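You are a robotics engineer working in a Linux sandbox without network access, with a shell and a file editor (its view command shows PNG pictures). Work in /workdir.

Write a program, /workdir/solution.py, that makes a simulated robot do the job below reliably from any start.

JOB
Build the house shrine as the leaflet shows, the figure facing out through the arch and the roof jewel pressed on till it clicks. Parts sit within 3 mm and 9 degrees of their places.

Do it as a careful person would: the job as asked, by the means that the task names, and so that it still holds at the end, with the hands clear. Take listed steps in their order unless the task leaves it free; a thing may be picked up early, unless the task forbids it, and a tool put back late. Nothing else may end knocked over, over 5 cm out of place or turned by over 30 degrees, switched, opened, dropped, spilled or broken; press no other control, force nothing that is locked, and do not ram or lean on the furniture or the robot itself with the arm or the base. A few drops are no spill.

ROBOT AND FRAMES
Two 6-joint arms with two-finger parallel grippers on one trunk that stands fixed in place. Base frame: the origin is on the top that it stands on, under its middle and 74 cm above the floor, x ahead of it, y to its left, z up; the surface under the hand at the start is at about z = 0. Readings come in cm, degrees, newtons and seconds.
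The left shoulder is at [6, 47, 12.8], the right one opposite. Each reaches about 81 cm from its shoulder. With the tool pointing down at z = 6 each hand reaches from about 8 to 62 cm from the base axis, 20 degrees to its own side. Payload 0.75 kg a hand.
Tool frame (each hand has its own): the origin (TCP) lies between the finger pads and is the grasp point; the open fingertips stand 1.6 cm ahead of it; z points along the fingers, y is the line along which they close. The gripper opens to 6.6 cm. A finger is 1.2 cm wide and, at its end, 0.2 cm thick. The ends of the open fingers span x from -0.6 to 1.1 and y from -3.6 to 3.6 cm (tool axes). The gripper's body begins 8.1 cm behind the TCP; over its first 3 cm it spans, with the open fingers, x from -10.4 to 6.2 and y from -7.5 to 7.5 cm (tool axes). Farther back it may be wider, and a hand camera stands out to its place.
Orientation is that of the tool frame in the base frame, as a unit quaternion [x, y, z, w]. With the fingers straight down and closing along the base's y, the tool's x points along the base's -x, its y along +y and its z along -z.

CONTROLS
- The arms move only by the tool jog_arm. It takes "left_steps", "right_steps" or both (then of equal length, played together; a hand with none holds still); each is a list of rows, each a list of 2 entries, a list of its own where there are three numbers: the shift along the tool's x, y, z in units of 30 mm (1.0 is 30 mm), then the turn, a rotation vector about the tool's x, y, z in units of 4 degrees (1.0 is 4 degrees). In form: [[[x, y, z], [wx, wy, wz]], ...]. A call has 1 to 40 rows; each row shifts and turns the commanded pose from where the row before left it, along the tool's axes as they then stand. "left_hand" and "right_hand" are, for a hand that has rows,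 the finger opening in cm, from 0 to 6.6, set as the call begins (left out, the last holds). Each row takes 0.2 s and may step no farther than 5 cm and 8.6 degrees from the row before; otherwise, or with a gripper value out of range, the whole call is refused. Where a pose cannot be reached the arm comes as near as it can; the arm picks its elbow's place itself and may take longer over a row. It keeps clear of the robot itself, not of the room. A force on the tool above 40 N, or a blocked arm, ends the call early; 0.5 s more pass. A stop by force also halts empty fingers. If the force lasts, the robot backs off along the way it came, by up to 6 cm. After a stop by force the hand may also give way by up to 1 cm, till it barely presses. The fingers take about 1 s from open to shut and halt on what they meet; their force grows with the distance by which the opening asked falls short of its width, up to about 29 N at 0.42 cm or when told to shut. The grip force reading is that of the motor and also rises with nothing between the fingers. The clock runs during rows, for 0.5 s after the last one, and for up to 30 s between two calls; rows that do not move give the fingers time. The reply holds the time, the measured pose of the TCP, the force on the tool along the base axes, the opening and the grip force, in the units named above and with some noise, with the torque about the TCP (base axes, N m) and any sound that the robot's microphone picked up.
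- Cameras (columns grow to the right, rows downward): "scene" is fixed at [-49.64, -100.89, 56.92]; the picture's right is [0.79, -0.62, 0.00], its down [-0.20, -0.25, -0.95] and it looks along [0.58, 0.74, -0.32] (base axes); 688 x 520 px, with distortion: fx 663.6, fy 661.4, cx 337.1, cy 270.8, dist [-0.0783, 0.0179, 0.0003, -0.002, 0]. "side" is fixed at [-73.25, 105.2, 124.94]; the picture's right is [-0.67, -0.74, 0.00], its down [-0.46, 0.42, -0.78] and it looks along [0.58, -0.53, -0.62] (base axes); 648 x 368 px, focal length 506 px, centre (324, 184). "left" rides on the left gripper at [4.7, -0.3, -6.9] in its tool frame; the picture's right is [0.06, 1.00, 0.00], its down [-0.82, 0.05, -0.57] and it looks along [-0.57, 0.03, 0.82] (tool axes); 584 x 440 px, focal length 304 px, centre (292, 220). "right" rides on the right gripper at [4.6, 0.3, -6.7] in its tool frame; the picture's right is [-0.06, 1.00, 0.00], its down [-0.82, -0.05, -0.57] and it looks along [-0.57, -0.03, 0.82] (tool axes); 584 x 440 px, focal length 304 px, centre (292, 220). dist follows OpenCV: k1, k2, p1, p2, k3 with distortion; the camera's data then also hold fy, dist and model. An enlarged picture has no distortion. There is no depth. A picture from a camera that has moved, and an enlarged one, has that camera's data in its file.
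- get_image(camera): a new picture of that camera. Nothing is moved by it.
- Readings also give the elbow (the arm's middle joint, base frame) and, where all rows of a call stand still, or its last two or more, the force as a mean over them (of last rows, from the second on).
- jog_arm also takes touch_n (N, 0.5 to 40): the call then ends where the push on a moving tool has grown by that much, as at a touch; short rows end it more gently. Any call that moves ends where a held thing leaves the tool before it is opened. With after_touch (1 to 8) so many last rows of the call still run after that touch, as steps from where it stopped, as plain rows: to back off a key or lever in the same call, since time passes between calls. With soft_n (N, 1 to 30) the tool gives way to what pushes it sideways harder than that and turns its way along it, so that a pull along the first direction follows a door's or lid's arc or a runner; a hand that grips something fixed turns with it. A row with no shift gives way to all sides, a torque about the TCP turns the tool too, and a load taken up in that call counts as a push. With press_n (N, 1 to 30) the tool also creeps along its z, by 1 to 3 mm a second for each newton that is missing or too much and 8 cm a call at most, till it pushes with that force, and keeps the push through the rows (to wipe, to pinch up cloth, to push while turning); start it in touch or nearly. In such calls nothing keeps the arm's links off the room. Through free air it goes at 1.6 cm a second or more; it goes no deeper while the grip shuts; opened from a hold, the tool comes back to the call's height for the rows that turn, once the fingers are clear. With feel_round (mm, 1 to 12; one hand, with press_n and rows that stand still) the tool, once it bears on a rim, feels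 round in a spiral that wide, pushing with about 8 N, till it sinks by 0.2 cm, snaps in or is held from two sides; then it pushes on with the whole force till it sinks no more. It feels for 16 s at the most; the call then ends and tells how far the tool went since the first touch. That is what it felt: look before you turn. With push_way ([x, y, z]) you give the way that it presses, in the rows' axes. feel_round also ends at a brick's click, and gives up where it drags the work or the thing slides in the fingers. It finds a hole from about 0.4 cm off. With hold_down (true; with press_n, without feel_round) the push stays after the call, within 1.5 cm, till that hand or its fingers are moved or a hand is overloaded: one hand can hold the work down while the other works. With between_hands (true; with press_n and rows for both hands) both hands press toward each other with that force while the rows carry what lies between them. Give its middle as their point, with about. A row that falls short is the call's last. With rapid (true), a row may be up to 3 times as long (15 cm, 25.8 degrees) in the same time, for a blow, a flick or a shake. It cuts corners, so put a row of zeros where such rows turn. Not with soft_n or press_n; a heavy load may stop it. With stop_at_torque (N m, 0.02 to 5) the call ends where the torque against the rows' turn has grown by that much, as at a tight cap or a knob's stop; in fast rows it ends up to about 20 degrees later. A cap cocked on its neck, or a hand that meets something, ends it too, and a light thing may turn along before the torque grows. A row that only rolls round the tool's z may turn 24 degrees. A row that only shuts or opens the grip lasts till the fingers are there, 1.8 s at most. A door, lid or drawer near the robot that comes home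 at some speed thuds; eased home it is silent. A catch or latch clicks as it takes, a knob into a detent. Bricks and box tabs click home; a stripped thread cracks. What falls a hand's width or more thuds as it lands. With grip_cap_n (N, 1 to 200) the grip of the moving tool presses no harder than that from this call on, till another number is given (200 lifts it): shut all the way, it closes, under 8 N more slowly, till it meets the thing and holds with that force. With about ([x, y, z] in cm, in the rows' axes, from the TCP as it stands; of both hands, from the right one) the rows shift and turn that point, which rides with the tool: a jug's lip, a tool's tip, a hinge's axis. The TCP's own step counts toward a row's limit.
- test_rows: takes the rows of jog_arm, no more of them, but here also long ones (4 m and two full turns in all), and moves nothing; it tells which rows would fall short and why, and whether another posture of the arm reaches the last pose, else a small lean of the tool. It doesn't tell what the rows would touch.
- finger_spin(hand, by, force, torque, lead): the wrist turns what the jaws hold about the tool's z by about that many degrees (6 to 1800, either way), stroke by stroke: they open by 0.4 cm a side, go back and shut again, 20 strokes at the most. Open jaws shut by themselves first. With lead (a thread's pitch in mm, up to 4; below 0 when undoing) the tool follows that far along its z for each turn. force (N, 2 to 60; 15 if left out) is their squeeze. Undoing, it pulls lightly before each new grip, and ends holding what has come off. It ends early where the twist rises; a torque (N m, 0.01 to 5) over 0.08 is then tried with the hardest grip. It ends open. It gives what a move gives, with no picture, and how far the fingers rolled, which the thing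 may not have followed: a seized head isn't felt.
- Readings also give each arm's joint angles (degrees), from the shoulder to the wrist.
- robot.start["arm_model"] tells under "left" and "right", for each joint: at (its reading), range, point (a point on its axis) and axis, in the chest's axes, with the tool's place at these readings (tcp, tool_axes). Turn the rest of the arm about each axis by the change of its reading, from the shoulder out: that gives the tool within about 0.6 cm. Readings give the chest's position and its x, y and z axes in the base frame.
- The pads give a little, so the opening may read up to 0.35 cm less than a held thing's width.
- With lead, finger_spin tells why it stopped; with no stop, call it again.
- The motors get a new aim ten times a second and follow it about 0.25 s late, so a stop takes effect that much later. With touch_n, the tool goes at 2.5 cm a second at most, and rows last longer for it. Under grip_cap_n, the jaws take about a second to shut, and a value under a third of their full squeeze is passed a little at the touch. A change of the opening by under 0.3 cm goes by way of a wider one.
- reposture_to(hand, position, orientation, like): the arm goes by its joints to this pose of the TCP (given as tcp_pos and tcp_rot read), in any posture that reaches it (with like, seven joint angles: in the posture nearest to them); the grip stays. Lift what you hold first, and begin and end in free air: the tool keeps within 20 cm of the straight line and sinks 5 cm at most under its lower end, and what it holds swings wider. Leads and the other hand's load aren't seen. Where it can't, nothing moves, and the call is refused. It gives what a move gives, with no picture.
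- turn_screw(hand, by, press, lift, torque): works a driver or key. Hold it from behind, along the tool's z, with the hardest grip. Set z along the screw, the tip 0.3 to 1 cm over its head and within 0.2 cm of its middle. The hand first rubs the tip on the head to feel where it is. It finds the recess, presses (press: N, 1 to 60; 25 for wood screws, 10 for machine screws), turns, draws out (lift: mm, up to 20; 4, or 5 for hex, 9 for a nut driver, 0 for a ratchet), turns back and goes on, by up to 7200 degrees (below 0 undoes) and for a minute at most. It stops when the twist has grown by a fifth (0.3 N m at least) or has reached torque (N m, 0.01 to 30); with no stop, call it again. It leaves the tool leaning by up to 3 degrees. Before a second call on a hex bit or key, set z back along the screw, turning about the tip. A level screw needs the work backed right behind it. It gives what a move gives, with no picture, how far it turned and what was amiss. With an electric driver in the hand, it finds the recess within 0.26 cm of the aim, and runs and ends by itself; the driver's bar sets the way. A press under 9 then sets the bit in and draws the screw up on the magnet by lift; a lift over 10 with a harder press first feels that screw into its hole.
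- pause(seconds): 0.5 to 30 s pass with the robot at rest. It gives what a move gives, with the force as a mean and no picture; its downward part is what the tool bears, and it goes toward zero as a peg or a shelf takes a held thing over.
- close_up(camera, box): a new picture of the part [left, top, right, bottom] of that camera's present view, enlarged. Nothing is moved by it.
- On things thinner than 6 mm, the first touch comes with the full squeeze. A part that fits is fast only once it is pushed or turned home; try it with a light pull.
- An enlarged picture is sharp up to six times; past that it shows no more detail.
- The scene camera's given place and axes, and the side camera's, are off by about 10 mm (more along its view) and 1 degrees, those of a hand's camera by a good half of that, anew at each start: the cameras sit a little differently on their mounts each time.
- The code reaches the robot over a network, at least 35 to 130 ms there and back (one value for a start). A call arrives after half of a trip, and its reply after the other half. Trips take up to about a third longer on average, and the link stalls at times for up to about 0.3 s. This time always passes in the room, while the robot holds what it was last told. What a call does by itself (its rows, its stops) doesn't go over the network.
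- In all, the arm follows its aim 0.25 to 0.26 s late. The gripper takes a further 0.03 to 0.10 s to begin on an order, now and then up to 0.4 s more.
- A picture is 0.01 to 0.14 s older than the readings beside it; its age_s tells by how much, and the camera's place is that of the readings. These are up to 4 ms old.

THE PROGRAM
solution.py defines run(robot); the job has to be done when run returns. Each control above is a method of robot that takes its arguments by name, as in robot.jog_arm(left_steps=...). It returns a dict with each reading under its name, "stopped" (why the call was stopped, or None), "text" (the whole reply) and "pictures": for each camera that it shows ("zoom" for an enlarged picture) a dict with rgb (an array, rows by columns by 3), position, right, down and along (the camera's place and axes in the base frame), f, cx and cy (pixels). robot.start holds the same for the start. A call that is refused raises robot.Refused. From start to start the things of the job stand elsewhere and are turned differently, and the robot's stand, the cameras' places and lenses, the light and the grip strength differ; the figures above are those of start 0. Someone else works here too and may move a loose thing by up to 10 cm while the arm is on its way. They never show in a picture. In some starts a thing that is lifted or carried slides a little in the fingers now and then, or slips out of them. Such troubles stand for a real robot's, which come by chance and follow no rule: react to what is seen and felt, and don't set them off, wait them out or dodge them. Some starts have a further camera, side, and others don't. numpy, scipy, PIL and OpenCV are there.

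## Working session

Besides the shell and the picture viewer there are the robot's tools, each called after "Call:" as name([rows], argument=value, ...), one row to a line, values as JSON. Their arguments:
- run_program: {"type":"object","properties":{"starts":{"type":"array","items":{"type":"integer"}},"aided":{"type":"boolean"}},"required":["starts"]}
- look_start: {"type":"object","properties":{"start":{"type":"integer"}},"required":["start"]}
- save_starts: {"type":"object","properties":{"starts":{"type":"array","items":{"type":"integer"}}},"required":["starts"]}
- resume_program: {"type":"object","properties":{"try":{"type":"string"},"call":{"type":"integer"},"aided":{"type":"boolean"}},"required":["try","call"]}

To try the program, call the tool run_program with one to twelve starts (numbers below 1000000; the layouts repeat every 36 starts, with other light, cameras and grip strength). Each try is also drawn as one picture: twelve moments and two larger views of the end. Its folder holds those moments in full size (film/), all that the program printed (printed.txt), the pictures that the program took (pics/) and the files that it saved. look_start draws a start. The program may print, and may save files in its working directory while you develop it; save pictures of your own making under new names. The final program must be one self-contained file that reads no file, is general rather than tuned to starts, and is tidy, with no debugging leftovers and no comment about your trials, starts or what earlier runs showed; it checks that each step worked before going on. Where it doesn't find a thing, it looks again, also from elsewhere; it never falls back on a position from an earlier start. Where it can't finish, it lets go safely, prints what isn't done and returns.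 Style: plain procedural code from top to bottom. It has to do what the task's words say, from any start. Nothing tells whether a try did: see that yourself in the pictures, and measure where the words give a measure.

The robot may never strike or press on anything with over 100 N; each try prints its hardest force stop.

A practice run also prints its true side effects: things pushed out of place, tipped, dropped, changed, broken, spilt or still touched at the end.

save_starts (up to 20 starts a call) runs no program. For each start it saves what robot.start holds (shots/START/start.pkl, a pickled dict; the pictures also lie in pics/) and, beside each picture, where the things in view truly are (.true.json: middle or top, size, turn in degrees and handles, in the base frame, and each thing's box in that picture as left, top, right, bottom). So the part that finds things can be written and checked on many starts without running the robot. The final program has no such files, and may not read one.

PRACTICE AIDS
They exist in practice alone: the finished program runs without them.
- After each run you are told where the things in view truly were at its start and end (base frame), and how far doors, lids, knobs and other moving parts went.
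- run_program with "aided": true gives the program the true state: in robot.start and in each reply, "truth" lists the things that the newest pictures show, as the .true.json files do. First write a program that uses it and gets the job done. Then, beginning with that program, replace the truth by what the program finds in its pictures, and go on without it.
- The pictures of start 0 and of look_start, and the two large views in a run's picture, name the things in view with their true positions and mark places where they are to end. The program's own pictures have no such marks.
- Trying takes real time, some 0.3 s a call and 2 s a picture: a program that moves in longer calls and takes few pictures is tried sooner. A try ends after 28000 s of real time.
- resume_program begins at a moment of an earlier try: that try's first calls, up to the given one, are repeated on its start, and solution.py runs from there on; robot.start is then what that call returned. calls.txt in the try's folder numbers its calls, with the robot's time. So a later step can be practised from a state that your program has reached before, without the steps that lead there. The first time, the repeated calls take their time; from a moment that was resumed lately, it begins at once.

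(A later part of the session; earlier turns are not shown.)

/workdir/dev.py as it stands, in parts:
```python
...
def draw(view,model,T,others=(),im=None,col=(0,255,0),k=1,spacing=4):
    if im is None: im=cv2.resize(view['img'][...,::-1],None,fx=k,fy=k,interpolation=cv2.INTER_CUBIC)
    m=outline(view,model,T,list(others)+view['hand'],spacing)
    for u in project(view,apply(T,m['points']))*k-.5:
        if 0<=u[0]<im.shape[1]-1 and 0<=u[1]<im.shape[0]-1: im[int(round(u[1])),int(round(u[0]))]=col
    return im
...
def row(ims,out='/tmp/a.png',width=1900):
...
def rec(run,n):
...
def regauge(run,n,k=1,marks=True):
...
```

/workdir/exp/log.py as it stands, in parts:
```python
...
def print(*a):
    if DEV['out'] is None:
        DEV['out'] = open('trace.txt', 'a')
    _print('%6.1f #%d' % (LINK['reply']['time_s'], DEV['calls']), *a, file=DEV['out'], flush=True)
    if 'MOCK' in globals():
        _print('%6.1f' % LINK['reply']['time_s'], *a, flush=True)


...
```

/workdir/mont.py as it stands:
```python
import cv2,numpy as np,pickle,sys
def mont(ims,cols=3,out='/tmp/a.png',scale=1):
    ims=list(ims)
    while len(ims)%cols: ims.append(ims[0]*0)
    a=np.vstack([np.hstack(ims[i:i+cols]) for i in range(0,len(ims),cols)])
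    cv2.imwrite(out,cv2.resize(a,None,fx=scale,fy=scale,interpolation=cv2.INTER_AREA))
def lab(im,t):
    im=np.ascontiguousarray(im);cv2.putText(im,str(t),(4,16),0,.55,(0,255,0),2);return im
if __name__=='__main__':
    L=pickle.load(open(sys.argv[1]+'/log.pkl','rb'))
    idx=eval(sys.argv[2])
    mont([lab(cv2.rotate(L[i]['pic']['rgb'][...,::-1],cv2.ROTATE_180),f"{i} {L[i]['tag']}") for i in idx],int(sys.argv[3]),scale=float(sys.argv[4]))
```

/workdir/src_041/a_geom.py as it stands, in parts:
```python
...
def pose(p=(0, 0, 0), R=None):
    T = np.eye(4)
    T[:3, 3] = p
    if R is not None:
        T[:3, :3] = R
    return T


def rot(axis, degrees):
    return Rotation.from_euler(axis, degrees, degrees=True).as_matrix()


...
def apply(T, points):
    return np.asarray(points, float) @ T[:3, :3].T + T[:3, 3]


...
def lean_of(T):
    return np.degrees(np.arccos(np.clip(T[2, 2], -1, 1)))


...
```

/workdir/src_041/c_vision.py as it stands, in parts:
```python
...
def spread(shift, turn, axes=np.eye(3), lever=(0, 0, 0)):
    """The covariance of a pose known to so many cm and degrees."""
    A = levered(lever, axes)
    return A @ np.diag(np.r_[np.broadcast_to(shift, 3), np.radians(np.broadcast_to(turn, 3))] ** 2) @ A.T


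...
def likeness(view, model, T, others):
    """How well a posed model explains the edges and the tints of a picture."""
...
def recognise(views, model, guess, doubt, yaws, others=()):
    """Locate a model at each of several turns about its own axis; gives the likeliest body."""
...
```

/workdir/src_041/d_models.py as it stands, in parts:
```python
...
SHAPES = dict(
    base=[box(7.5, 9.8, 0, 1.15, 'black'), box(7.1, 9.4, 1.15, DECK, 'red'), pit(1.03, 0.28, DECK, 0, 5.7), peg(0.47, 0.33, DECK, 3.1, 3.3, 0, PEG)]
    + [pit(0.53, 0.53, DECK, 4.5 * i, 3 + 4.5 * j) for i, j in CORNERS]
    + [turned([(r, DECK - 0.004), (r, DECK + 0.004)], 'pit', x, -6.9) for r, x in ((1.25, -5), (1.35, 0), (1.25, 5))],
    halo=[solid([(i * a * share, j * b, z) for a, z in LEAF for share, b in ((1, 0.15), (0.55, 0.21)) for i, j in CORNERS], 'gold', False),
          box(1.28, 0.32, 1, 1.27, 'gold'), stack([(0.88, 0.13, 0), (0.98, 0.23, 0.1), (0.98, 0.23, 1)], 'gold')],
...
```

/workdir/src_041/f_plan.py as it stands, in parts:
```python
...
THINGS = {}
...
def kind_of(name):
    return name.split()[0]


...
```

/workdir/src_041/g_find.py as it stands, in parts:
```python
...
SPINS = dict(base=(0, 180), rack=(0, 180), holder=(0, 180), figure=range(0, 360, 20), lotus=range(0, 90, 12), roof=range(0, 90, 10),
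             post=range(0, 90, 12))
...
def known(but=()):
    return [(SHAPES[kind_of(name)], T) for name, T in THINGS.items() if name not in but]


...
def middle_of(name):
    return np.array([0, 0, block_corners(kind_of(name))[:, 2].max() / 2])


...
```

```bash
cd /workdir && cat src/e_arm.py src/f_plan.py
```

```text
# ---------------------------------------------------------------- moving the arms and taking pictures

NOMINAL = {h: SHOULDER[h].copy() for h in SIDE}
BAND = np.array([0.15, 0.7, 0.3, 0.12, 0.2, 0.12])  # degrees by which friction makes each joint lag
WIDE = 6.6
DETAIL = 30.0  # pixels to a cm in enlarged pictures
ARM = {h: dict(offset=np.zeros(6), skew=np.eye(4), held=None, white=None, borne=0.0) for h in SIDE}
LINK = dict(robot=None, reply=None, clicked=False)


class Trouble(Exception):
    """A step did not go as planned."""


def other(h):
    return 'right' if h == 'left' else 'left'


def slack(h, q):
    """Degrees to the nearest end of the joint ranges that the program uses."""
    read = q - ARM[h]['offset']
    return np.minimum(read - LOWEST, HIGHEST - read).min(-1)


def read_pose(reply, h):
    return pose(reply[h + '_tcp_pos'], Rotation.from_quat(reply[h + '_tcp_rot']).as_matrix())


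def listen(reply):
    """Note whether the jewel's catch was last heard to take, or to let go."""
    for sound in re.findall('click|snap|pop', ' '.join(re.findall('heard:.*', reply.get('text', '')))):
        LINK['clicked'] = sound != 'pop' and 'roof' in STORED['base']
    return reply


def take_in(reply):
    LINK['reply'] = listen(reply)
    for h, arm in ARM.items():
        arm['q'] = inverse(h, moved(read_pose(reply, h), SHOULDER[h] - NOMINAL[h])) + arm['offset']
        arm['gap'], arm['borne'] = reply[h + '_finger_gap'], reply[h + '_ft_force'][2]
        arm['tool'] = forward(h, arm['q'])


def connect(robot):
    LINK['robot'] = robot
    take_in(robot.start)
    for h, arm in ARM.items():
        picture = robot.start['pictures'][h]
        axes = Rotation.from_matrix(np.c_[picture['right'], picture['down'], picture['along']]).as_matrix()
        arm['mount'] = inv(arm['tool']) @ pose(picture['position'], axes)
        arm['lens'] = dict(f=picture['f'], c=np.array([picture['cx'], picture['cy']]), size=np.array(picture['rgb'].shape[1::-1]))
        arm['command'] = arm['q'].copy()


def as_rows(h, path):
    """The rows that lead through joint commands."""
    poses = [forward(h, q - ARM[h]['offset']) for q in path]
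    steps = [inv(a) @ b for a, b in zip(poses, poses[1:])]
    return [[(s[:3, 3] / 3).tolist(), (np.degrees(to_vec(s[:3, :3])) / 4).tolist()] for s in steps]


def permitted(h, legs):
    """Whether the robot's own check finds the legs of a way clear of itself."""
    corners = np.array([ARM[h]['command']] + [leg[-1] for leg in legs])
    along = np.r_[0, np.cumsum(np.abs(np.diff(corners, axis=0)).max(1) + 0.01)]
    at = np.linspace(0, along[-1], 2 + min(int(along[-1] / 4), 39))
    rows = as_rows(h, np.array([np.interp(at, along, joint) for joint in corners.T]).T)
    try:
        return 'would meet' not in listen(LINK['robot'].test_rows(**{h + '_steps': rows}))['text']
    except LINK['robot'].Refused:
        return True


def play(h, commands, rest=2, **options):
    """Play joint commands as rows, then rest for some rows. Tells whether the arm could take them all."""
    arm, path = ARM[h], [ARM[h]['command']]
    for q in commands:
        step = between(forward(h, path[-1]), forward(h, q))
        path += list(np.linspace(path[-1], q, 2 + int(max(norm(step[:3]) / 4.6, np.degrees(norm(step[3:])) / 7.9)))[1:])
    rows = as_rows(h, path) + [[[0.0] * 3] * 2] * rest
    for first in range(0, len(rows), 40):
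        try:
            take_in(LINK['robot'].jog_arm(**{h + '_steps': rows[first:first + 40]}, **options))
        except LINK['robot'].Refused as refusal:
            raise Trouble('a move of the %s arm was refused: %s' % (h, refusal))
        stopped, short = LINK['reply']['stopped'], 'out of reach' in LINK['reply']['text']
        arm['command'] = arm['q'].copy() if stopped or short else path[min(first + 40, len(path) - 1)]
        if stopped:
            raise Trouble('the %s arm was stopped: %s' % (h, stopped))
        if short:
            return False
    return True


def led(h, path):
    """Commands for a path that run ahead of it by each joint's friction."""
    arm = ARM[h]
    lead, commands = np.clip(arm['command'] - arm['q'], -BAND, BAND), []
    for a, b in zip([arm['q']] + list(path), path):
        lead = np.clip(lead + 4 * (b - a), -BAND, BAND)
        commands.append(b + lead)
    return commands


def paced(h, path, pace):
    """The rows of a path of joint angles, speeding up and slowing down gently; pace is the share of full speed."""
    path = np.array(path)
    fine = np.concatenate([np.linspace(a, b, 2 + int(np.abs(b - a).max() / 3))[:-1] for a, b in zip(path, path[1:])] + [path[-1:]])
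    poses = [forward(h, q) for q in fine]
    steps = np.array([between(a, b) for a, b in zip(poses, poses[1:])])
    cost = np.max([np.linalg.norm(steps[:, :3], axis=1) / 4.0, np.degrees(np.linalg.norm(steps[:, 3:], axis=1)) / 7.2,
                   np.abs(np.diff(fine, axis=0)).max(1) / 9], axis=0) / pace
    along = np.r_[0, np.cumsum(cost)]
    count = int(np.ceil(along[-1])) + 2
    speed = np.minimum(np.minimum(np.arange(1, count + 1), np.arange(count, 0, -1)) / 3, 1)
    at = np.cumsum(speed) / speed.sum() * along[-1]
    return list(np.array([np.interp(at, along, joint) for joint in fine.T]).T)


def follow(h, legs, rest=2, pace=1.0):
    """Run through legs of joint angles in free air, one after another; where the arm comes to rest corrects the account of its command.
    Tells whether it has got to the end."""
    arm, rows = ARM[h], []
    for leg in legs:
        rows += paced(h, [rows[-1] if rows else arm['q']] + list(leg), pace)
    arrived = play(h, led(h, rows) + rows[-1:] * 2, max(rest - 1, 0))
    arm['command'] = arm['command'] + 0.35 * (arm['q'] - arm['command'])
    return arrived


def straight(h, A, B):
    """Joint angles along the straight way from one tool pose to another."""
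    step = between(A, B)
    count = 1 + int(max(norm(step[:3]), np.degrees(norm(step[3:])) / 3))
    return [inverse(h, nudge(A, step * (i + 1) / count)) for i in range(count)]


def set_gap(h, gap, rest=4):
    play(h, [], rest, **{h + '_hand': float(gap)})


def whiteness(image):
    """The colour of the grey table."""
    a = image[::3, ::3].reshape(-1, 3).astype(np.float32)
    grey = (np.ptp(a, axis=1) < 0.3 * a.mean(1)) & (a.mean(1) > 70) & (a.mean(1) < 200)
    return np.median(a[grey], axis=0) if grey.sum() > 500 else np.float32(COLOURS['table'])


def camera(h, q=None):
    arm = ARM[h]
    return dict(arm['lens'], T=(arm['tool'] if q is None else forward(h, q)) @ arm['mount'])


def look(h, points=None):
    """A picture of the hand's camera, enlarged round the points if there are any."""
    arm, picture = ARM[h], None
    if points is not None:
        size, far = arm['lens']['size'], norm(np.mean(points, axis=0) - camera(h)['T'][:3, 3])
        uv = np.clip(project(camera(h), points), 0, size)
        half = size * max(np.max((np.ptp(uv, axis=0) + 16) / size), arm['lens']['f'] / (DETAIL * far), 0.2) / 2
        if half[0] < 0.46 * size[0]:
            middle = np.clip((uv.min(0) + uv.max(0)) / 2, half, size - half)
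            box_ = [int(round(v)) for v in np.r_[middle - half, middle + half]]
            picture = listen(LINK['robot'].close_up(camera=h, box=box_))['pictures']['zoom']
    if picture is None:
        picture = listen(LINK['robot'].get_image(camera=h))['pictures'][h]
    image = picture['rgb']
    return dict(camera(h), f=picture['f'], c=np.array([picture['cx'], picture['cy']]), img=image, layers={}, arm=h,
                read=arm['q'] - arm['offset'], gap=arm['gap'], hand=[(fingers(arm['gap']), arm['tool'])], partner=ARM[other(h)]['q'].copy(),
                white=whiteness(image) if arm['white'] is None else arm['white'])


# ---------------------------------------------------------------- keeping clear of things

THINGS = {}
ROOM = dict(floor=15.0, wall=52.0)
DICE = np.random.default_rng(1)
FINGER_BALLS = [(x, y, z, r) for xs, y, z, r in (
    ((-0.1, 0.65), 0.13, 1.47, 0.13), ((-0.25, 0.27, 0.75), 0.33, 0.7, 0.26), ((-0.45, 0.75), 0.58, -0.3, 0.42), ((-0.7, 0.8), 0.85, -1.5, 0.6),
    ((-1, 1), 1.25, -3, 0.85), ((-1.5, 1.4), 1.5, -4.7, 1.15), ((-1.3, 1.3), 2.0, -6.8, 1.5)) for x in xs]
BODY_BALLS = [(0, y, -10, 2.3) for y in (-5.6, -2.8, 0, 2.8, 5.6)] + [
    (4.9, 0, -7.8, 1.8), (3.5, 0, -10.5, 2.5), (-4, 0, -12, 2.8), (-7.8, 0, -12.5, 3.4), (0, 0, -13.5, 3.8), (0, 0, -17, 3.4), (0, 0, -20.5, 3.6)]
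FIXED_BALLS = np.array([(-max(z - 10, 0) * 0.4, 0, z, 5.5 if z < 13 else 3.5) for z in range(3, 70, 5)]
                       + [(*SHOULDER[h][:2], z, r) for h in SIDE for z, r in ((-4, 12), (5, 7.5))])
BULK = np.array([(0, 0, 0, 1.5)] + BODY_BALLS)


def kind_of(name):
    return name.split()[0]


def block_corners(kind):
    return np.array([(i * a, j * b, z) for a, b, z0, z1, _ in BLOCKS[kind] for i, j in CORNERS for z in (z0, z1)])


def frame_points(kind):
    """Points along the edges of a kind's rough solids."""
    points = []
    for a, b, z0, z1, r in BLOCKS[kind]:
        grid = np.stack(np.meshgrid(*[np.linspace(-1, 1, 2 + int(n / 0.7)) for n in (a, b, (z1 - z0) / 2)]), -1).reshape(-1, 3)
        grid = grid[np.sum(np.abs(grid) == 1, axis=1) > 1]
        across = unit(grid[:, :2]) if r else grid[:, :2]
        points.append(np.c_[across * (a, b), z0 + (grid[:, 2] + 1) * (z1 - z0) / 2])
    return np.concatenate(points)


FRAMES = {kind: frame_points(kind) for kind in BLOCKS}


def hand_balls(gap, held=None):
    """Balls (x, y, z, radius) round the gripper and what it holds, in the tool frame."""
    balls = np.array([(x, s * (gap / 2 + y), z, r) for x, y, z, r in FINGER_BALLS for s in (-1, 1)] + BODY_BALLS)
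    if held:
        points = apply(held[1], FRAMES[kind_of(held[0])])
        balls = np.r_[balls, np.c_[points, np.zeros(len(points))]]
    return balls


def arm_balls(h, q, hand):
    """The balls of the hand and of the links, in the base frame."""
    T, _, points = chain(h, q)
    share = np.linspace(0, 1, 7)[:, None]
    upper, fore = points[1] + share * (points[2] - points[1]), points[2] + share[1:-1] * (points[3] - points[2])
    return np.c_[apply(T, hand[:, :3]), hand[:, 3]], np.r_[np.c_[upper, np.full(7, 4.8)], np.c_[fore, (4.2, 4, 3.4, 3.2, 3.2)]]


def obstacles(h, skip=(), things=None, partner=True):
    """What an arm has to avoid: rounded boxes, and balls."""
    frames, sizes = [pose((0, 0, 50))], [(0, 0, 0, 0)]
    for name, T in (THINGS if things is None else things).items():
        if name not in skip:
            for a, b, z0, z1, r in BLOCKS[kind_of(name)]:
                frames.append(inv(T @ pose((0, 0, (z0 + z1) / 2))))
                sizes.append((a, b, (z1 - z0) / 2, r))
    balls = [FIXED_BALLS]
    if partner:
        mate = ARM[other(h)]
        balls += arm_balls(other(h), mate['q'], hand_balls(mate['gap'], mate['held']))
    return dict(frames=np.array(frames), sizes=np.array(sizes), balls=np.concatenate(balls))


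def box_distance(points, space):
    """The distance of each point from the nearest rounded box."""
    local = np.abs(points @ space['frames'][:, :3, :3].transpose(0, 2, 1) + space['frames'][:, None, :3, 3])
    sizes = space['sizes'][:, None]
    side = local[..., :2] - sizes[..., :2] + sizes[..., 3:]
    side = np.linalg.norm(np.maximum(side, 0), axis=2) + np.minimum(side.max(2), 0) - sizes[..., 3]
    up = local[..., 2] - sizes[..., 2]
    return (np.hypot(np.maximum(side, 0), np.maximum(up, 0)) + np.minimum(np.maximum(side, up), 0)).min(0)


def ball_distance(a, b):
    return (cdist(a[:, :3], b[:, :3]) - a[:, 3:] - b[:, 3]).min()


def body_room(tools):
    """How far the gripper at tool poses stays from the trunk, and from the zones round the arms' feet that the robot keeps out of."""
    x, y, z = np.moveaxis(tools[..., :3, :3] @ BULK[:, :3].T + tools[..., :3, 3:], -2, 0)
    trunk = np.hypot(0.93 * (x + 0.4 * np.maximum(z - 10, 0)), y) - np.interp(z, (10, 18), (5.5, 3.5))
    foot = np.sqrt((x - 6) ** 2 + (np.abs(y) - 47) ** 2 + z ** 2) - 13.7
    return (trunk - BULK[:, 3]).min(-1), (foot - BULK[:, 3]).min(-1)


def clearance(h, q, hand, space):
    """The room left round an arm, and the room to the arms' feet and to what may stand on the table unseen (cm)."""
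    front, links = arm_balls(h, q, hand)
    balls = np.r_[front, links[7:]]
    height = balls[:, 2] - balls[:, 3]
    room = min(np.min(box_distance(balls[:, :3], space) - balls[:, 3]), ball_distance(balls, space['balls']),
               ball_distance(front, links[:9]), np.min(ROOM['wall'] - balls[:, 0] - balls[:, 3]), height[balls[:, 3] > 1].min())
    unseen = np.maximum(ROOM['floor'], np.minimum(np.abs(balls[:, 1]) - 48, 15))
    return np.array([room, min(np.min(height - unseen), body_room(forward(h, q))[1] + 1)])


def home(h):
    return inverse(h, pose((22, 33 * SIDE[h], 28), aim(-35 * SIDE[h])))


def route(h, goal, margin):
    """Legs of joint angles that take an arm to the goal with room to spare, or None."""
    arm, space = ARM[h], obstacles(h)
    space['balls'][len(FIXED_BALLS):, 3] += max(2 * margin - 4, 0)
    hand, nodes = hand_balls(arm['gap'], arm['held']), [arm['q'], goal]
    ends = [clearance(h, q, hand, space) - 0.2 for q in nodes]

    def roomy(q):
        need = np.min([room + np.abs(q - end).max() * np.array([0.08, 0.2]) for room, end in zip(ends, nodes)], axis=0)
        return np.all(clearance(h, q, hand, space) > np.minimum(need, margin))

    def free(i, j):
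        count = 2 + int(np.sum(np.abs(nodes[i] - nodes[j]) * (1, 1, 0.8, 0.5, 0.5, 0.2)) / 2.2)
        return all(roomy(q) for q in DICE.permutation(np.linspace(nodes[i], nodes[j], count + 1)[1:-1]))

    known = {}
    for extra in (0, 40, 120, 240, 400):
        for n in range(extra):
            if n % 5 == 4:
                q = home(h) + DICE.normal(0, 15, 6)
            elif n % 3:
                share = np.clip(DICE.uniform(-0.3, 1.3), 0, 1)
                q = nodes[0] + share * (goal - nodes[0]) + DICE.normal((0, -8, -3, 0, 0, 0), (12, 12, 14, 15, 18, 15)) * (0.7 + extra / 200)
            else:
                q = inverse(h, moved(forward(h, nodes[n % 2]), DICE.normal((0, 0, 1), 0.55) * DICE.uniform(2, 14)))
            q = np.clip(q, LOWEST + arm['offset'], HIGHEST + arm['offset'])
            if roomy(q):
                nodes.append(q)
        scaled = np.array(nodes) * (1, 1, 0.8, 0.6, 0.6, 0.5)
        cost = cdist(scaled, scaled) + 12
        for (i, j), fine in known.items():
            cost[i, j] = cost[j, i] = cost[i, j] if fine else 0
        for _ in range(150):
            total, before = dijkstra(cost, indices=0, return_predecessors=True)
            if np.isinf(total[1]):
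                break
            way = [1]
            while way[0]:
                way.insert(0, before[way[0]])
            for i, j in zip(way, way[1:]):
                if (i, j) not in known:
                    known[i, j] = known[j, i] = free(i, j)
                if not known[i, j]:
                    cost[i, j] = cost[j, i] = 0
                    break
            else:
                return [[nodes[i]] for i in way[1:]]
    return None


def go(h, goal, rest=2, margins=(2.0, 3.5, 1.2)):
    """Take an arm round all obstacles to the goal. Tells whether it has got there."""
    for margin in margins:
        legs = route(h, goal, margin)
        if legs and permitted(h, legs) and follow(h, legs, rest, 0.8 if ARM[h]['held'] else 1.0):
            return True
    return False


def park(h):
    if np.abs(home(h) - ARM[h]['q']).max() > 5:
        go(h, home(h), 0)


def hidden_share(eye, points, space, more_balls):
    """How many of the points a box or a ball hides from the eye."""
    frames, sizes = space['frames'], space['sizes']
    half = sizes[:, None, :3] - sizes[:, None, 3:] * (0.15, 0.15, 0)
    start = points @ frames[:, :3, :3].transpose(0, 2, 1) + frames[:, None, :3, 3]
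    way = (eye - points) @ frames[:, :3, :3].transpose(0, 2, 1) + 1e-9
    near, far = (-np.sign(way) * half - start) / way, (np.sign(way) * half - start) / way
    hidden = ((near.max(2) < far.min(2)) & (near.max(2) > 0.01) & (near.max(2) < 1)).any(0)
    balls, way = np.r_[space['balls'], more_balls], eye - points
    arms = balls[:, None, :3] - points
    t = np.clip(np.sum(arms * way, axis=2) / np.sum(way * way, axis=1), 0, 1)
    return np.mean(hidden | (np.linalg.norm(arms - t[..., None] * way, axis=2) < balls[:, 3:]).any(0))


def vantages(h, points, far=(24, 38), rise=(25, 65), skip=(), unlike=(), spare=None):
    """Joint angles from which the hand's camera sees the points, the best first; unlike holds eyes to differ from."""
    arm, space, sight = ARM[h], obstacles(h), obstacles(h, skip)
    hand, centre, found = hand_balls(arm['gap'], arm['held']), np.mean(points, axis=0), []
    if spare is not None:
        space['balls'] = np.r_[space['balls'], spare]
    for _ in range(2500):
        back = turn_z(DICE.uniform(-np.pi, np.pi)) @ turn_y(-np.radians(DICE.uniform(*rise)))
        R = back @ turn_y(-np.pi / 2) @ turn_z(DICE.uniform(-np.pi, np.pi)) @ turn_z(np.pi / 2) @ turn_y(DICE.uniform(0, 0.4)) @ turn_z(-np.pi / 2)
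        eye = centre + back[:, 0] * DICE.uniform(*far)
        T = pose(eye, R) @ inv(arm['mount'])
        q = inverse(h, T)
        if slack(h, q) < 2 or abs(q[3]) > 100 or q[0] > 110 or clearance(h, q, hand, space).min() < 2.5:
            continue
        uv = project(camera(h, q), points)
        outside = np.mean(np.any((uv < 10) | (uv > arm['lens']['size'] - 10), axis=1))
        hidden = hidden_share(eye, points, sight, np.c_[apply(T, hand[:28, :3]), hand[:28, 3] * 1.3])
        if hidden + outside > 0.7:
            continue
        alike = max([0] + [(unit(eye - centre) @ unit(e - centre)) ** 2 for e in unlike])
        found.append((5 * (hidden + outside) + 3 * alike + np.abs(q - arm['q']).max() / 100, len(found), q))
        if len(found) == 120:
            break
    return [q for cost, _, q in sorted(found)]


def face(h, points, **wishes):
    """Move a hand to where its camera sees the points, if it can."""
    return any(go(h, q, 3, [2.0]) for q in vantages(h, points, **wishes)[:5])
```

```bash
cd /workdir && cat > t.py <<'EOF'
from dev import *
import sys,time
fs=sorted(glob.glob('runs/0[34]*/rec/*examine_post*'))
part=int(sys.argv[1])
for f in fs[part::2]:
    run,n=f.split('/')[1],int(os.path.basename(f)[:3])
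    R=rec(run,n);name=R['name'];G=R['guess']
    if lean_of(G)<45 or not R['views']: continue
    views=R['views'][-2:] if len(R['views'])>2 and R['T'] is not None else R['views'][:2]
    if len(R['views'])>2 and R['T'] is not None: G=R['T']
    M=SHAPES['post'];others=known([name]);mid=middle_of(name)
    out=[]
    for flip in (0,180):
        P=G@pose(mid)@pose(R=rot('x',flip))@pose(-mid)
        b=recognise(views,M,P,spread((0.4,0.4,0.8),3.0,P[:3,:3],P[:3,:3]@mid),SPINS['post'],others)
        lk=np.mean([likeness(v,M,b['T'],others) for v in b['views']])
        out.append((b,lk))
    a,b=out[0][0],out[1][0]
    ax=lambda T:(apply(T,mid)-apply(a['T'],mid))@a['T'][:3,2]
    print(run,n,'acc' if R['T'] is not None else 'rej','lean %.0f'%lean_of(a['T']),' same: sh %.2f su %.2f lk %.3f | flip: sh %.2f su %.2f lk %.3f ax %.2f'%(a['share'],a['suits'],out[0][1],b['share'],b['suits'],out[1][1],ax(b['T'])), '' if R['T'] is None else 'old ax %.2f'%ax(R['T']),flush=True)
EOF
(OMP_NUM_THREADS=1 python t.py 0 > /tmp/o0 &  OMP_NUM_THREADS=1 python t.py 1 > /tmp/o1; wait); sort /tmp/o0 /tmp/o1
```

```text
035_start3025 37 acc lean 90  same: sh 0.89 su 0.55 lk 0.792 | flip: sh 0.83 su 0.62 lk 0.748 ax 0.01 old ax -0.00
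035_start3027 38 acc lean 90  same: sh 0.86 su 0.49 lk 0.611 | flip: sh 0.91 su 0.54 lk 0.725 ax 0.09 old ax 0.07
035_start3030 40 acc lean 90  same: sh 0.91 su 0.61 lk 0.735 | flip: sh 0.84 su 0.51 lk 0.663 ax 0.04 old ax -0.00
035_start3032 28 acc lean 90  same: sh 0.97 su 0.62 lk 0.719 | flip: sh 0.91 su 0.58 lk 0.674 ax 0.04 old ax 0.01
035_start3036 35 acc lean 90  same: sh 0.88 su 0.70 lk 0.776 | flip: sh 0.80 su 0.58 lk 0.712 ax 0.02 old ax 0.00
035_start3041 21 acc lean 73  same: sh 0.95 su 0.63 lk 0.690 | flip: sh 0.88 su 0.44 lk 0.649 ax 0.02 old ax -0.01
035_start3041 36 acc lean 91  same: sh 0.77 su 0.56 lk 0.680 | flip: sh 0.84 su 0.53 lk 0.650 ax 0.00 old ax -0.01
035_start3053 20 acc lean 100  same: sh 0.89 su 0.55 lk 0.594 | flip: sh 0.86 su 0.48 lk 0.556 ax 0.03 old ax 0.01
037_start4041 31 acc lean 90  same: sh 0.90 su 0.49 lk 0.604 | flip: sh 0.56 su 0.36 lk 0.491 ax 0.08 old ax -0.00
037_start4048 40 acc lean 90  same: sh 0.84 su 0.40 lk 0.676 | flip: sh 0.93 su 0.55 lk 0.746 ax 0.03 old ax -0.01
037_start4048 44 acc lean 90  same: sh 0.92 su 0.74 lk 0.802 | flip: sh 0.85 su 0.67 lk 0.741 ax 0.02 old ax -0.00
037_start4048 47 acc lean 90  same: sh 0.92 su 0.72 lk 0.814 | flip: sh 0.83 su 0.67 lk 0.737 ax 0.01 old ax -0.00
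037_start4057 38 acc lean 105  same: sh 0.89 su 0.59 lk 0.742 | flip: sh 0.87 su 0.62 lk 0.708 ax 0.03 old ax 0.00
037_start4057 42 acc lean 90  same: sh 0.94 su 0.49 lk 0.692 | flip: sh 0.87 su 0.39 lk 0.628 ax 0.03 old ax -0.00
037_start4057 52 acc lean 97  same: sh 0.96 su 0.55 lk 0.788 | flip: sh 0.87 su 0.47 lk 0.734 ax 0.01 old ax 0.00
037_start4060 41 acc lean 100  same: sh 0.92 su 0.77 lk 0.800 | flip: sh 0.87 su 0.37 lk 0.762 ax 0.03 old ax 0.00
037_start4060 50 acc lean 90  same: sh 0.90 su 0.37 lk 0.795 | flip: sh 0.79 su 0.52 lk 0.711 ax 0.01 old ax 0.00
040_start6047 58 rej lean 46  same: sh 0.14 su 0.05 lk -0.489 | flip: sh 0.15 su 0.06 lk -0.575 ax -0.31 
040_start6047 61 acc lean 108  same: sh 0.97 su 0.60 lk 0.729 | flip: sh 0.89 su 0.54 lk 0.650 ax 0.05 old ax -0.01
040_start6047 64 acc lean 90  same: sh 0.92 su 0.44 lk 0.566 | flip: sh 0.85 su 0.37 lk 0.516 ax 0.02 old ax -0.00
041_start7049 47 acc lean 90  same: sh 0.72 su 0.47 lk 0.591 | flip: sh 0.79 su 0.56 lk 0.665 ax 0.03 old ax -1.14
```

```bash
cd /workdir; cat src/a_geom.py src/b_kin.py | head -200
```

```text
import re
from collections import namedtuple
from itertools import product

import cv2
import numpy as np
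from scipy.linalg import block_diag
from scipy.ndimage import percentile_filter
from scipy.sparse.csgraph import dijkstra
from scipy.spatial import ConvexHull
from scipy.spatial.distance import cdist
from scipy.spatial.transform import Rotation


# ---------------------------------------------------------------- poses (4x4, cm)

def pose(p=(0, 0, 0), R=None):
    T = np.eye(4)
    T[:3, 3] = p
    if R is not None:
        T[:3, :3] = R
    return T


def rot(axis, degrees):
    return Rotation.from_euler(axis, degrees, degrees=True).as_matrix()


def from_vec(v):
    return cv2.Rodrigues(np.asarray(v, float))[0]


def to_vec(R):
    return Rotation.from_matrix(R).as_rotvec()


def flat(x, y, z=0.0, yaw=0.0):
    return pose((x, y, z), rot('z', yaw))


def inv(T):
    return pose(-T[:3, :3].T @ T[:3, 3], T[:3, :3].T)


def apply(T, points):
    return np.asarray(points, float) @ T[:3, :3].T + T[:3, 3]


def nudge(T, step):
    """The pose shifted by step[:3] and turned about its origin by step[3:] (outer axes)."""
    return pose(T[:3, 3] + step[:3], from_vec(step[3:]) @ T[:3, :3])


def moved(T, shift):
    return pose(shift) @ T


def raised(T, height):
    return moved(T, (0, 0, height))


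def between(A, B):
    """The step that nudges A onto B."""
    return np.r_[B[:3, 3] - A[:3, 3], to_vec(B[:3, :3] @ A[:3, :3].T)]


def yaw_of(T):
    return np.degrees(np.arctan2(T[1, 0] - T[0, 1], T[0, 0] + T[1, 1]))


def level(T):
    return flat(T[0, 3], T[1, 3], 0, yaw_of(T))


def lean_of(T):
    return np.degrees(np.arccos(np.clip(T[2, 2], -1, 1)))


def wrap(degrees, period=360.0):
    return (degrees + period / 2) % period - period / 2


def unit(v):
    v = np.asarray(v, float)
    return v / (np.linalg.norm(v, axis=-1, keepdims=True) + 1e-12)


def norm(v):
    return float(np.linalg.norm(v))


# ---------------------------------------------------------------- convex solids

def solid(points, stuff, creases=True):
    """A convex piece of one material: its planes, and its edges with the faces beside them."""
    points = np.asarray(points, float)
    hull = ConvexHull(points)
    planes, face = np.unique(np.round(hull.equations, 5) + 0.0, axis=0, return_inverse=True)
    face = face.ravel()
    edges = []
    for i, triangle in enumerate(hull.simplices):
        for k, j in enumerate(hull.neighbors[i]):
            if i < j and planes[face[i], :3] @ planes[face[j], :3] < 0.9999:
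                edges.append((triangle[(k + 1) % 3], triangle[(k + 2) % 3], face[i], face[j]))
    edges = np.array(edges)
    bend = np.sum(planes[edges[:, 2], :3] * planes[edges[:, 3], :3], axis=1)
    return dict(points=points, planes=planes, edges=edges, stuff=stuff, sharp=(bend < 0.6) & creases, round=False)


def stack(levels, stuff, x=0.0, y=0.0, creases=True):
    """A rectangular piece from its (half width, half depth, height) levels."""
    return solid([(x + i * a, y + j * b, z) for a, b, z in levels for i in (-1, 1) for j in (-1, 1)], stuff, creases)


def box(a, b, z0, z1, stuff, x=0.0, y=0.0, creases=True):
    return stack([(a, b, z0), (a, b, z1)], stuff, x, y, creases)


def turned(profile, stuff, x=0.0, y=0.0, squash=1.0, creases=False):
    """A round piece from its (radius, height) profile."""
    angles = np.arange(24) * np.pi / 12
    points = [(x + r * np.cos(a), y + squash * r * np.sin(a), z) for r, z in profile for a in angles]
    return dict(solid(points, stuff, creases), round=(x, y, squash) == (0, 0, 1))


def joined(parts):
    """One model from several, each with its pose."""
    return [dict(piece, points=apply(T, piece['points']), planes=piece['planes'] @ inv(T), round=False) for model, T in parts for piece in model]


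# ---------------------------------------------------------------- arm kinematics (degrees)

SIDE = dict(left=1.0, right=-1.0)
SHOULDER = {h: np.array([6.0, 47.0 * s, 12.8]) for h, s in SIDE.items()}
UPPER, CRANK, FORE, HAND = 30.0, 5.955, 30.0, 19.98
JOINTS = [0, 1, 3, 4, 5, 6]
LOWEST = np.array([-170, -95, 26, -170, 12, -171.0])
HIGHEST = np.array([170, 66, 165, 170, 122, 171.0])


def turn_y(a):
    c, s = np.cos(a), np.sin(a)
    return np.array([[c, 0, s], [0, 1, 0], [-s, 0, c]])


def turn_z(a):
    c, s = np.cos(a), np.sin(a)
    return np.array([[c, -s, 0], [s, c, 0], [0, 0, 1]])


def chain(h, q):
    """The tool's pose, and each joint's axis and a point on it."""
    a, sign = np.radians(q), -SIDE[h]
    R0 = turn_z(sign * a[0])
    R1 = R0 @ turn_y(a[1])
    R2 = R1 @ turn_y(a[2])
    R3 = R2 @ turn_z(sign * a[3])
    R4 = R3 @ turn_y(a[4])
    elbow = SHOULDER[h] + R1 @ (CRANK, 0, UPPER)
    wrist = elbow + R2[:, 2] * FORE
    axes = np.array([sign * R0[:, 2], R0[:, 1], R0[:, 1], sign * R2[:, 2], R3[:, 1], sign * R4[:, 2]])
    points = np.array([SHOULDER[h], SHOULDER[h], elbow, wrist, wrist, wrist])
    return pose(wrist + R4[:, 2] * HAND, R4 @ turn_z(sign * a[5])), axes, points


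def forward(h, q):
    return chain(h, q)[0]


def jacobian(h, q):
    """The tool's shift (cm) and turn (radians) for one degree of each joint."""
    T, axes, points = chain(h, q)
    return np.radians(np.vstack([np.cross(axes, T[:3, 3] - points).T, axes.T]))


def inverse(h, T):
    """Joint angles for a tool pose, or for an array of them; the elbow comes out straight where a pose is too far."""
    x, y, z = np.moveaxis(T[..., :3, 3] - HAND * T[..., :3, 2] - SHOULDER[h], -1, 0)
    upper, crank, sign = np.hypot(UPPER, CRANK), np.arctan2(CRANK, UPPER), -SIDE[h]
    bend = np.arccos(np.clip((x * x + y * y + z * z - upper ** 2 - FORE ** 2) / (2 * upper * FORE), -1, 1))
    lift = np.arctan2(np.hypot(x, y), z) - np.arctan2(FORE * np.sin(bend), upper + FORE * np.cos(bend))
    waist, (a, b, c) = np.arctan2(y, x), np.moveaxis(T[..., :3, :3], (-2, -1), (0, 1))
    a, b = np.cos(waist) * a + np.sin(waist) * b, np.cos(waist) * b - np.sin(waist) * a
    a, c = np.cos(lift + bend) * a - np.sin(lift + bend) * c, np.sin(lift + bend) * a + np.cos(lift + bend) * c
    return np.degrees(np.stack([sign * waist, lift - crank, bend + crank, sign * np.arctan2(b[2], a[2]),
                                np.arccos(np.clip(c[2], -1, 1)), sign * np.arctan2(c[1], -c[0])], -1))


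def aim(yaw, tilt=0.0):
    """Fingers down, the camera facing yaw; tilt swings the fingertips that way."""
    return turn_z(np.radians(yaw)) @ turn_y(np.radians(180.0 - tilt))
```

```bash
cd /workdir && ls runs/041_start7022/rec | tail -12; ls runs/041_start7027/rec | tail -12; ls runs/041_start7025/rec | grep -i latt; tail -30 runs/041_start7022/trace.txt | cut -c1-200; tail -22 runs/041_start7027/trace.txt | cut -c1-200
```

```text
079_examine_arch.pkl
080_examine_arch.pkl
081_examine_arch.pkl
082_examine_arch.pkl
083_examine_arch.pkl
084_examine_arch.pkl
085_examine_arch.pkl
086_examine_arch.pkl
087_examine_arch.pkl
088_examine_base.pkl
089_examine_base.pkl
090_examine_base.pkl
010_examine_lotus.pkl
011_examine_lid.pkl
012_examine_jewel.pkl
013_sight_base.pkl
014_examine_base.pkl
015_sight_halo.pkl
016_examine_halo.pkl
017_examine_halo.pkl
018_examine_halo.pkl
019_examine_base.pkl
020_examine_base.pkl
021_examine_base.pkl
061_sight_lattice1.pkl
062_gauge_lattice1.pkl
063_gauge_lattice1.pkl
064_gauge_lattice1.pkl
065_gauge_lattice1.pkl
066_gauge_lattice1.pkl
067_gauge_lattice1.pkl
068_gauge_lattice1.pkl
069_gauge_lattice1.pkl
070_sight_lattice2.pkl
071_gauge_lattice2.pkl
072_gauge_lattice2.pkl
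073_gauge_lattice2.pkl
074_gauge_lattice2.pkl
075_gauge_lattice2.pkl
076_gauge_lattice2.pkl
077_gauge_lattice2.pkl
078_gauge_lattice2.pkl
1147.1 #691     sink 0.60: 0.51 [ 0.02 -0.05 -0.11  0.08  0.46] fz 1.2
1148.7 #692     sink -0.09: 0.01 [ 0.02 -0.03  0.43  0.25  0.33] fz 1.3
1151.1 #693   grasped arch right gap 0.4 29.7 tilt 24
1153.1 #696    !! stopped in row 20 (right hand): the held thing left the tool; the commanded pose is now th ['heard: thud']
1158.1 #696 the right arm was stopped: stopped in row 20 (right hand): the held thing left the tool; the commanded pose is now the measured one
1186.7 #713   examined arch [ 31.46 -24.21  -0.67] -6.9 2 share 0.20 suits 0.21
1195.6 #719   examined arch [ 34.96 -23.97   1.2 ] 89.5 2 share 0.12 suits 0.29
1227.0 #734   examined arch [ 43.47 -29.85   3.62] 77.3 2 share 0.13 suits 0.16
1235.2 #740   examined arch [ 39.49 -24.67   4.53] 9.0 2 share 0.13 suits 0.13
1266.4 #755   examined arch [ 31.16 -25.79  -0.35] 0.7 2 share 0.21 suits 0.11
1276.5 #761   examined arch [ 31.35 -21.42  10.72] 152.3 2 share 0.09 suits 0.15
1318.3 #782   examined arch [ 34.06 -21.51   1.85] 126.6 2 share 0.05 suits 0.06
1326.5 #788   examined arch [ 37.27 -35.49   4.  ] 83.7 2 share 0.10 suits 0.05
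1360.0 #803   examined arch [ 47.85 -31.2   -0.16] -88.0 2 share 0.77 suits 0.66
1368.4 #809   examined base [22.6   1.23 -0.03] -73.6 2 share 0.92 suits 0.44
1368.4 #809 no grip on the arch is within reach
1378.2 #815   examined base [22.73  1.23  0.  ] -73.3 2 share 0.89 suits 0.52
1378.2 #815 no grip on the arch is within reach
1388.5 #821   examined base [22.73  1.24 -0.07] -73.3 2 share 0.90 suits 0.41
1388.5 #821 no grip on the arch is within reach
1388.5 #821 Traceback (most recent call last):
  File "solution.py", line 2499, in _
    inner(name)
    ~~~~~^^^^^^
  File "solution.py", line 2247, in seat_part
    raise Trouble('the %s is not in its seat' % name)
<run_path>.Trouble: the arch is not in its seat

1388.5 #821 Stopped: the arch is not in its seat
1402.4 #825 Not done: arch, bowl, candlestick 1, candlestick 2, lid, ceiling, roof, jewel
 333.8 #181   grasped halo right gap 0.34 32.8 tilt 1
 335.8 #184    !! stopped in row 33 (right hand): the held thing left the tool; the commanded pose is now th ['heard: thud']
 343.3 #184 the right arm was stopped: stopped in row 33 (right hand): the held thing left the tool; the commanded pose is now the measured one
 369.2 #201   examined halo [19.55  4.57  1.21] 6.1 2 share 0.19 suits 0.06
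 378.2 #207   examined halo [20.01  5.52 -0.37] -142.7 2 share 0.21 suits 0.11
 405.3 #222   examined halo [19.43  4.73  0.76] 74.0 2 share 0.92 suits 0.67
 415.1 #228   examined base [22.8  -4.89 -0.07] -73.4 2 share 0.97 suits 0.70
 415.1 #228 no grip on the halo is within reach
 425.5 #234   examined base [22.78 -4.91  0.01] -73.4 2 share 0.97 suits 0.69
 425.5 #234 no grip on the halo is within reach
 433.7 #240   examined base [22.77 -4.88 -0.02] -73.4 2 share 0.92 suits 0.65
 433.7 #240 no grip on the halo is within reach
 433.7 #240 Traceback (most recent call last):
  File "solution.py", line 2499, in _
    inner(name)
    ~~~~~^^^^^^
  File "solution.py", line 2247, in seat_part
    raise Trouble('the %s is not in its seat' % name)
<run_path>.Trouble: the halo is not in its seat

 433.7 #240 Stopped: the halo is not in its seat
 445.9 #244 Not done: halo, lotus, figure, post 1, post 2, post 3, post 4, plain, lattice 1, lattice 2, arch, bowl, candlestick 1, candlestick 2, lid, ceiling, roof, jewel
```

```bash
cd /workdir && cat > t.py <<'EOF'
from dev import *
ims=[]
for run,n in (('041_start7022',87),('041_start7027',18)):
    R=rec(run,n);print(R['T'], lean_of(R['T']), THINGS['base'][:3,3])
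    for v in R['views']: ims.append(draw(v,SHAPES[kind_of(R['name'])],R['T']))
R,T,i2=regauge('041_start7025',62,marks=False);ims+=i2[:2]
row(ims,width=1800)
EOF
python t.py
```

```text
[[  0.04   0.    -1.    47.85]
 [ -1.    -0.01  -0.04 -31.2 ]
 [ -0.01   1.     0.    -0.16]
 [  0.     0.     0.     1.  ]] 89.81575856956741 [22.71  1.12  0.  ]
[[-0.13 -0.13  0.98 19.43]
 [ 0.89  0.42  0.17  4.73]
 [-0.43  0.9   0.06  0.76]
 [ 0.    0.    0.    1.  ]] 86.4152736487592 [22.79 -4.89  0.  ]
```

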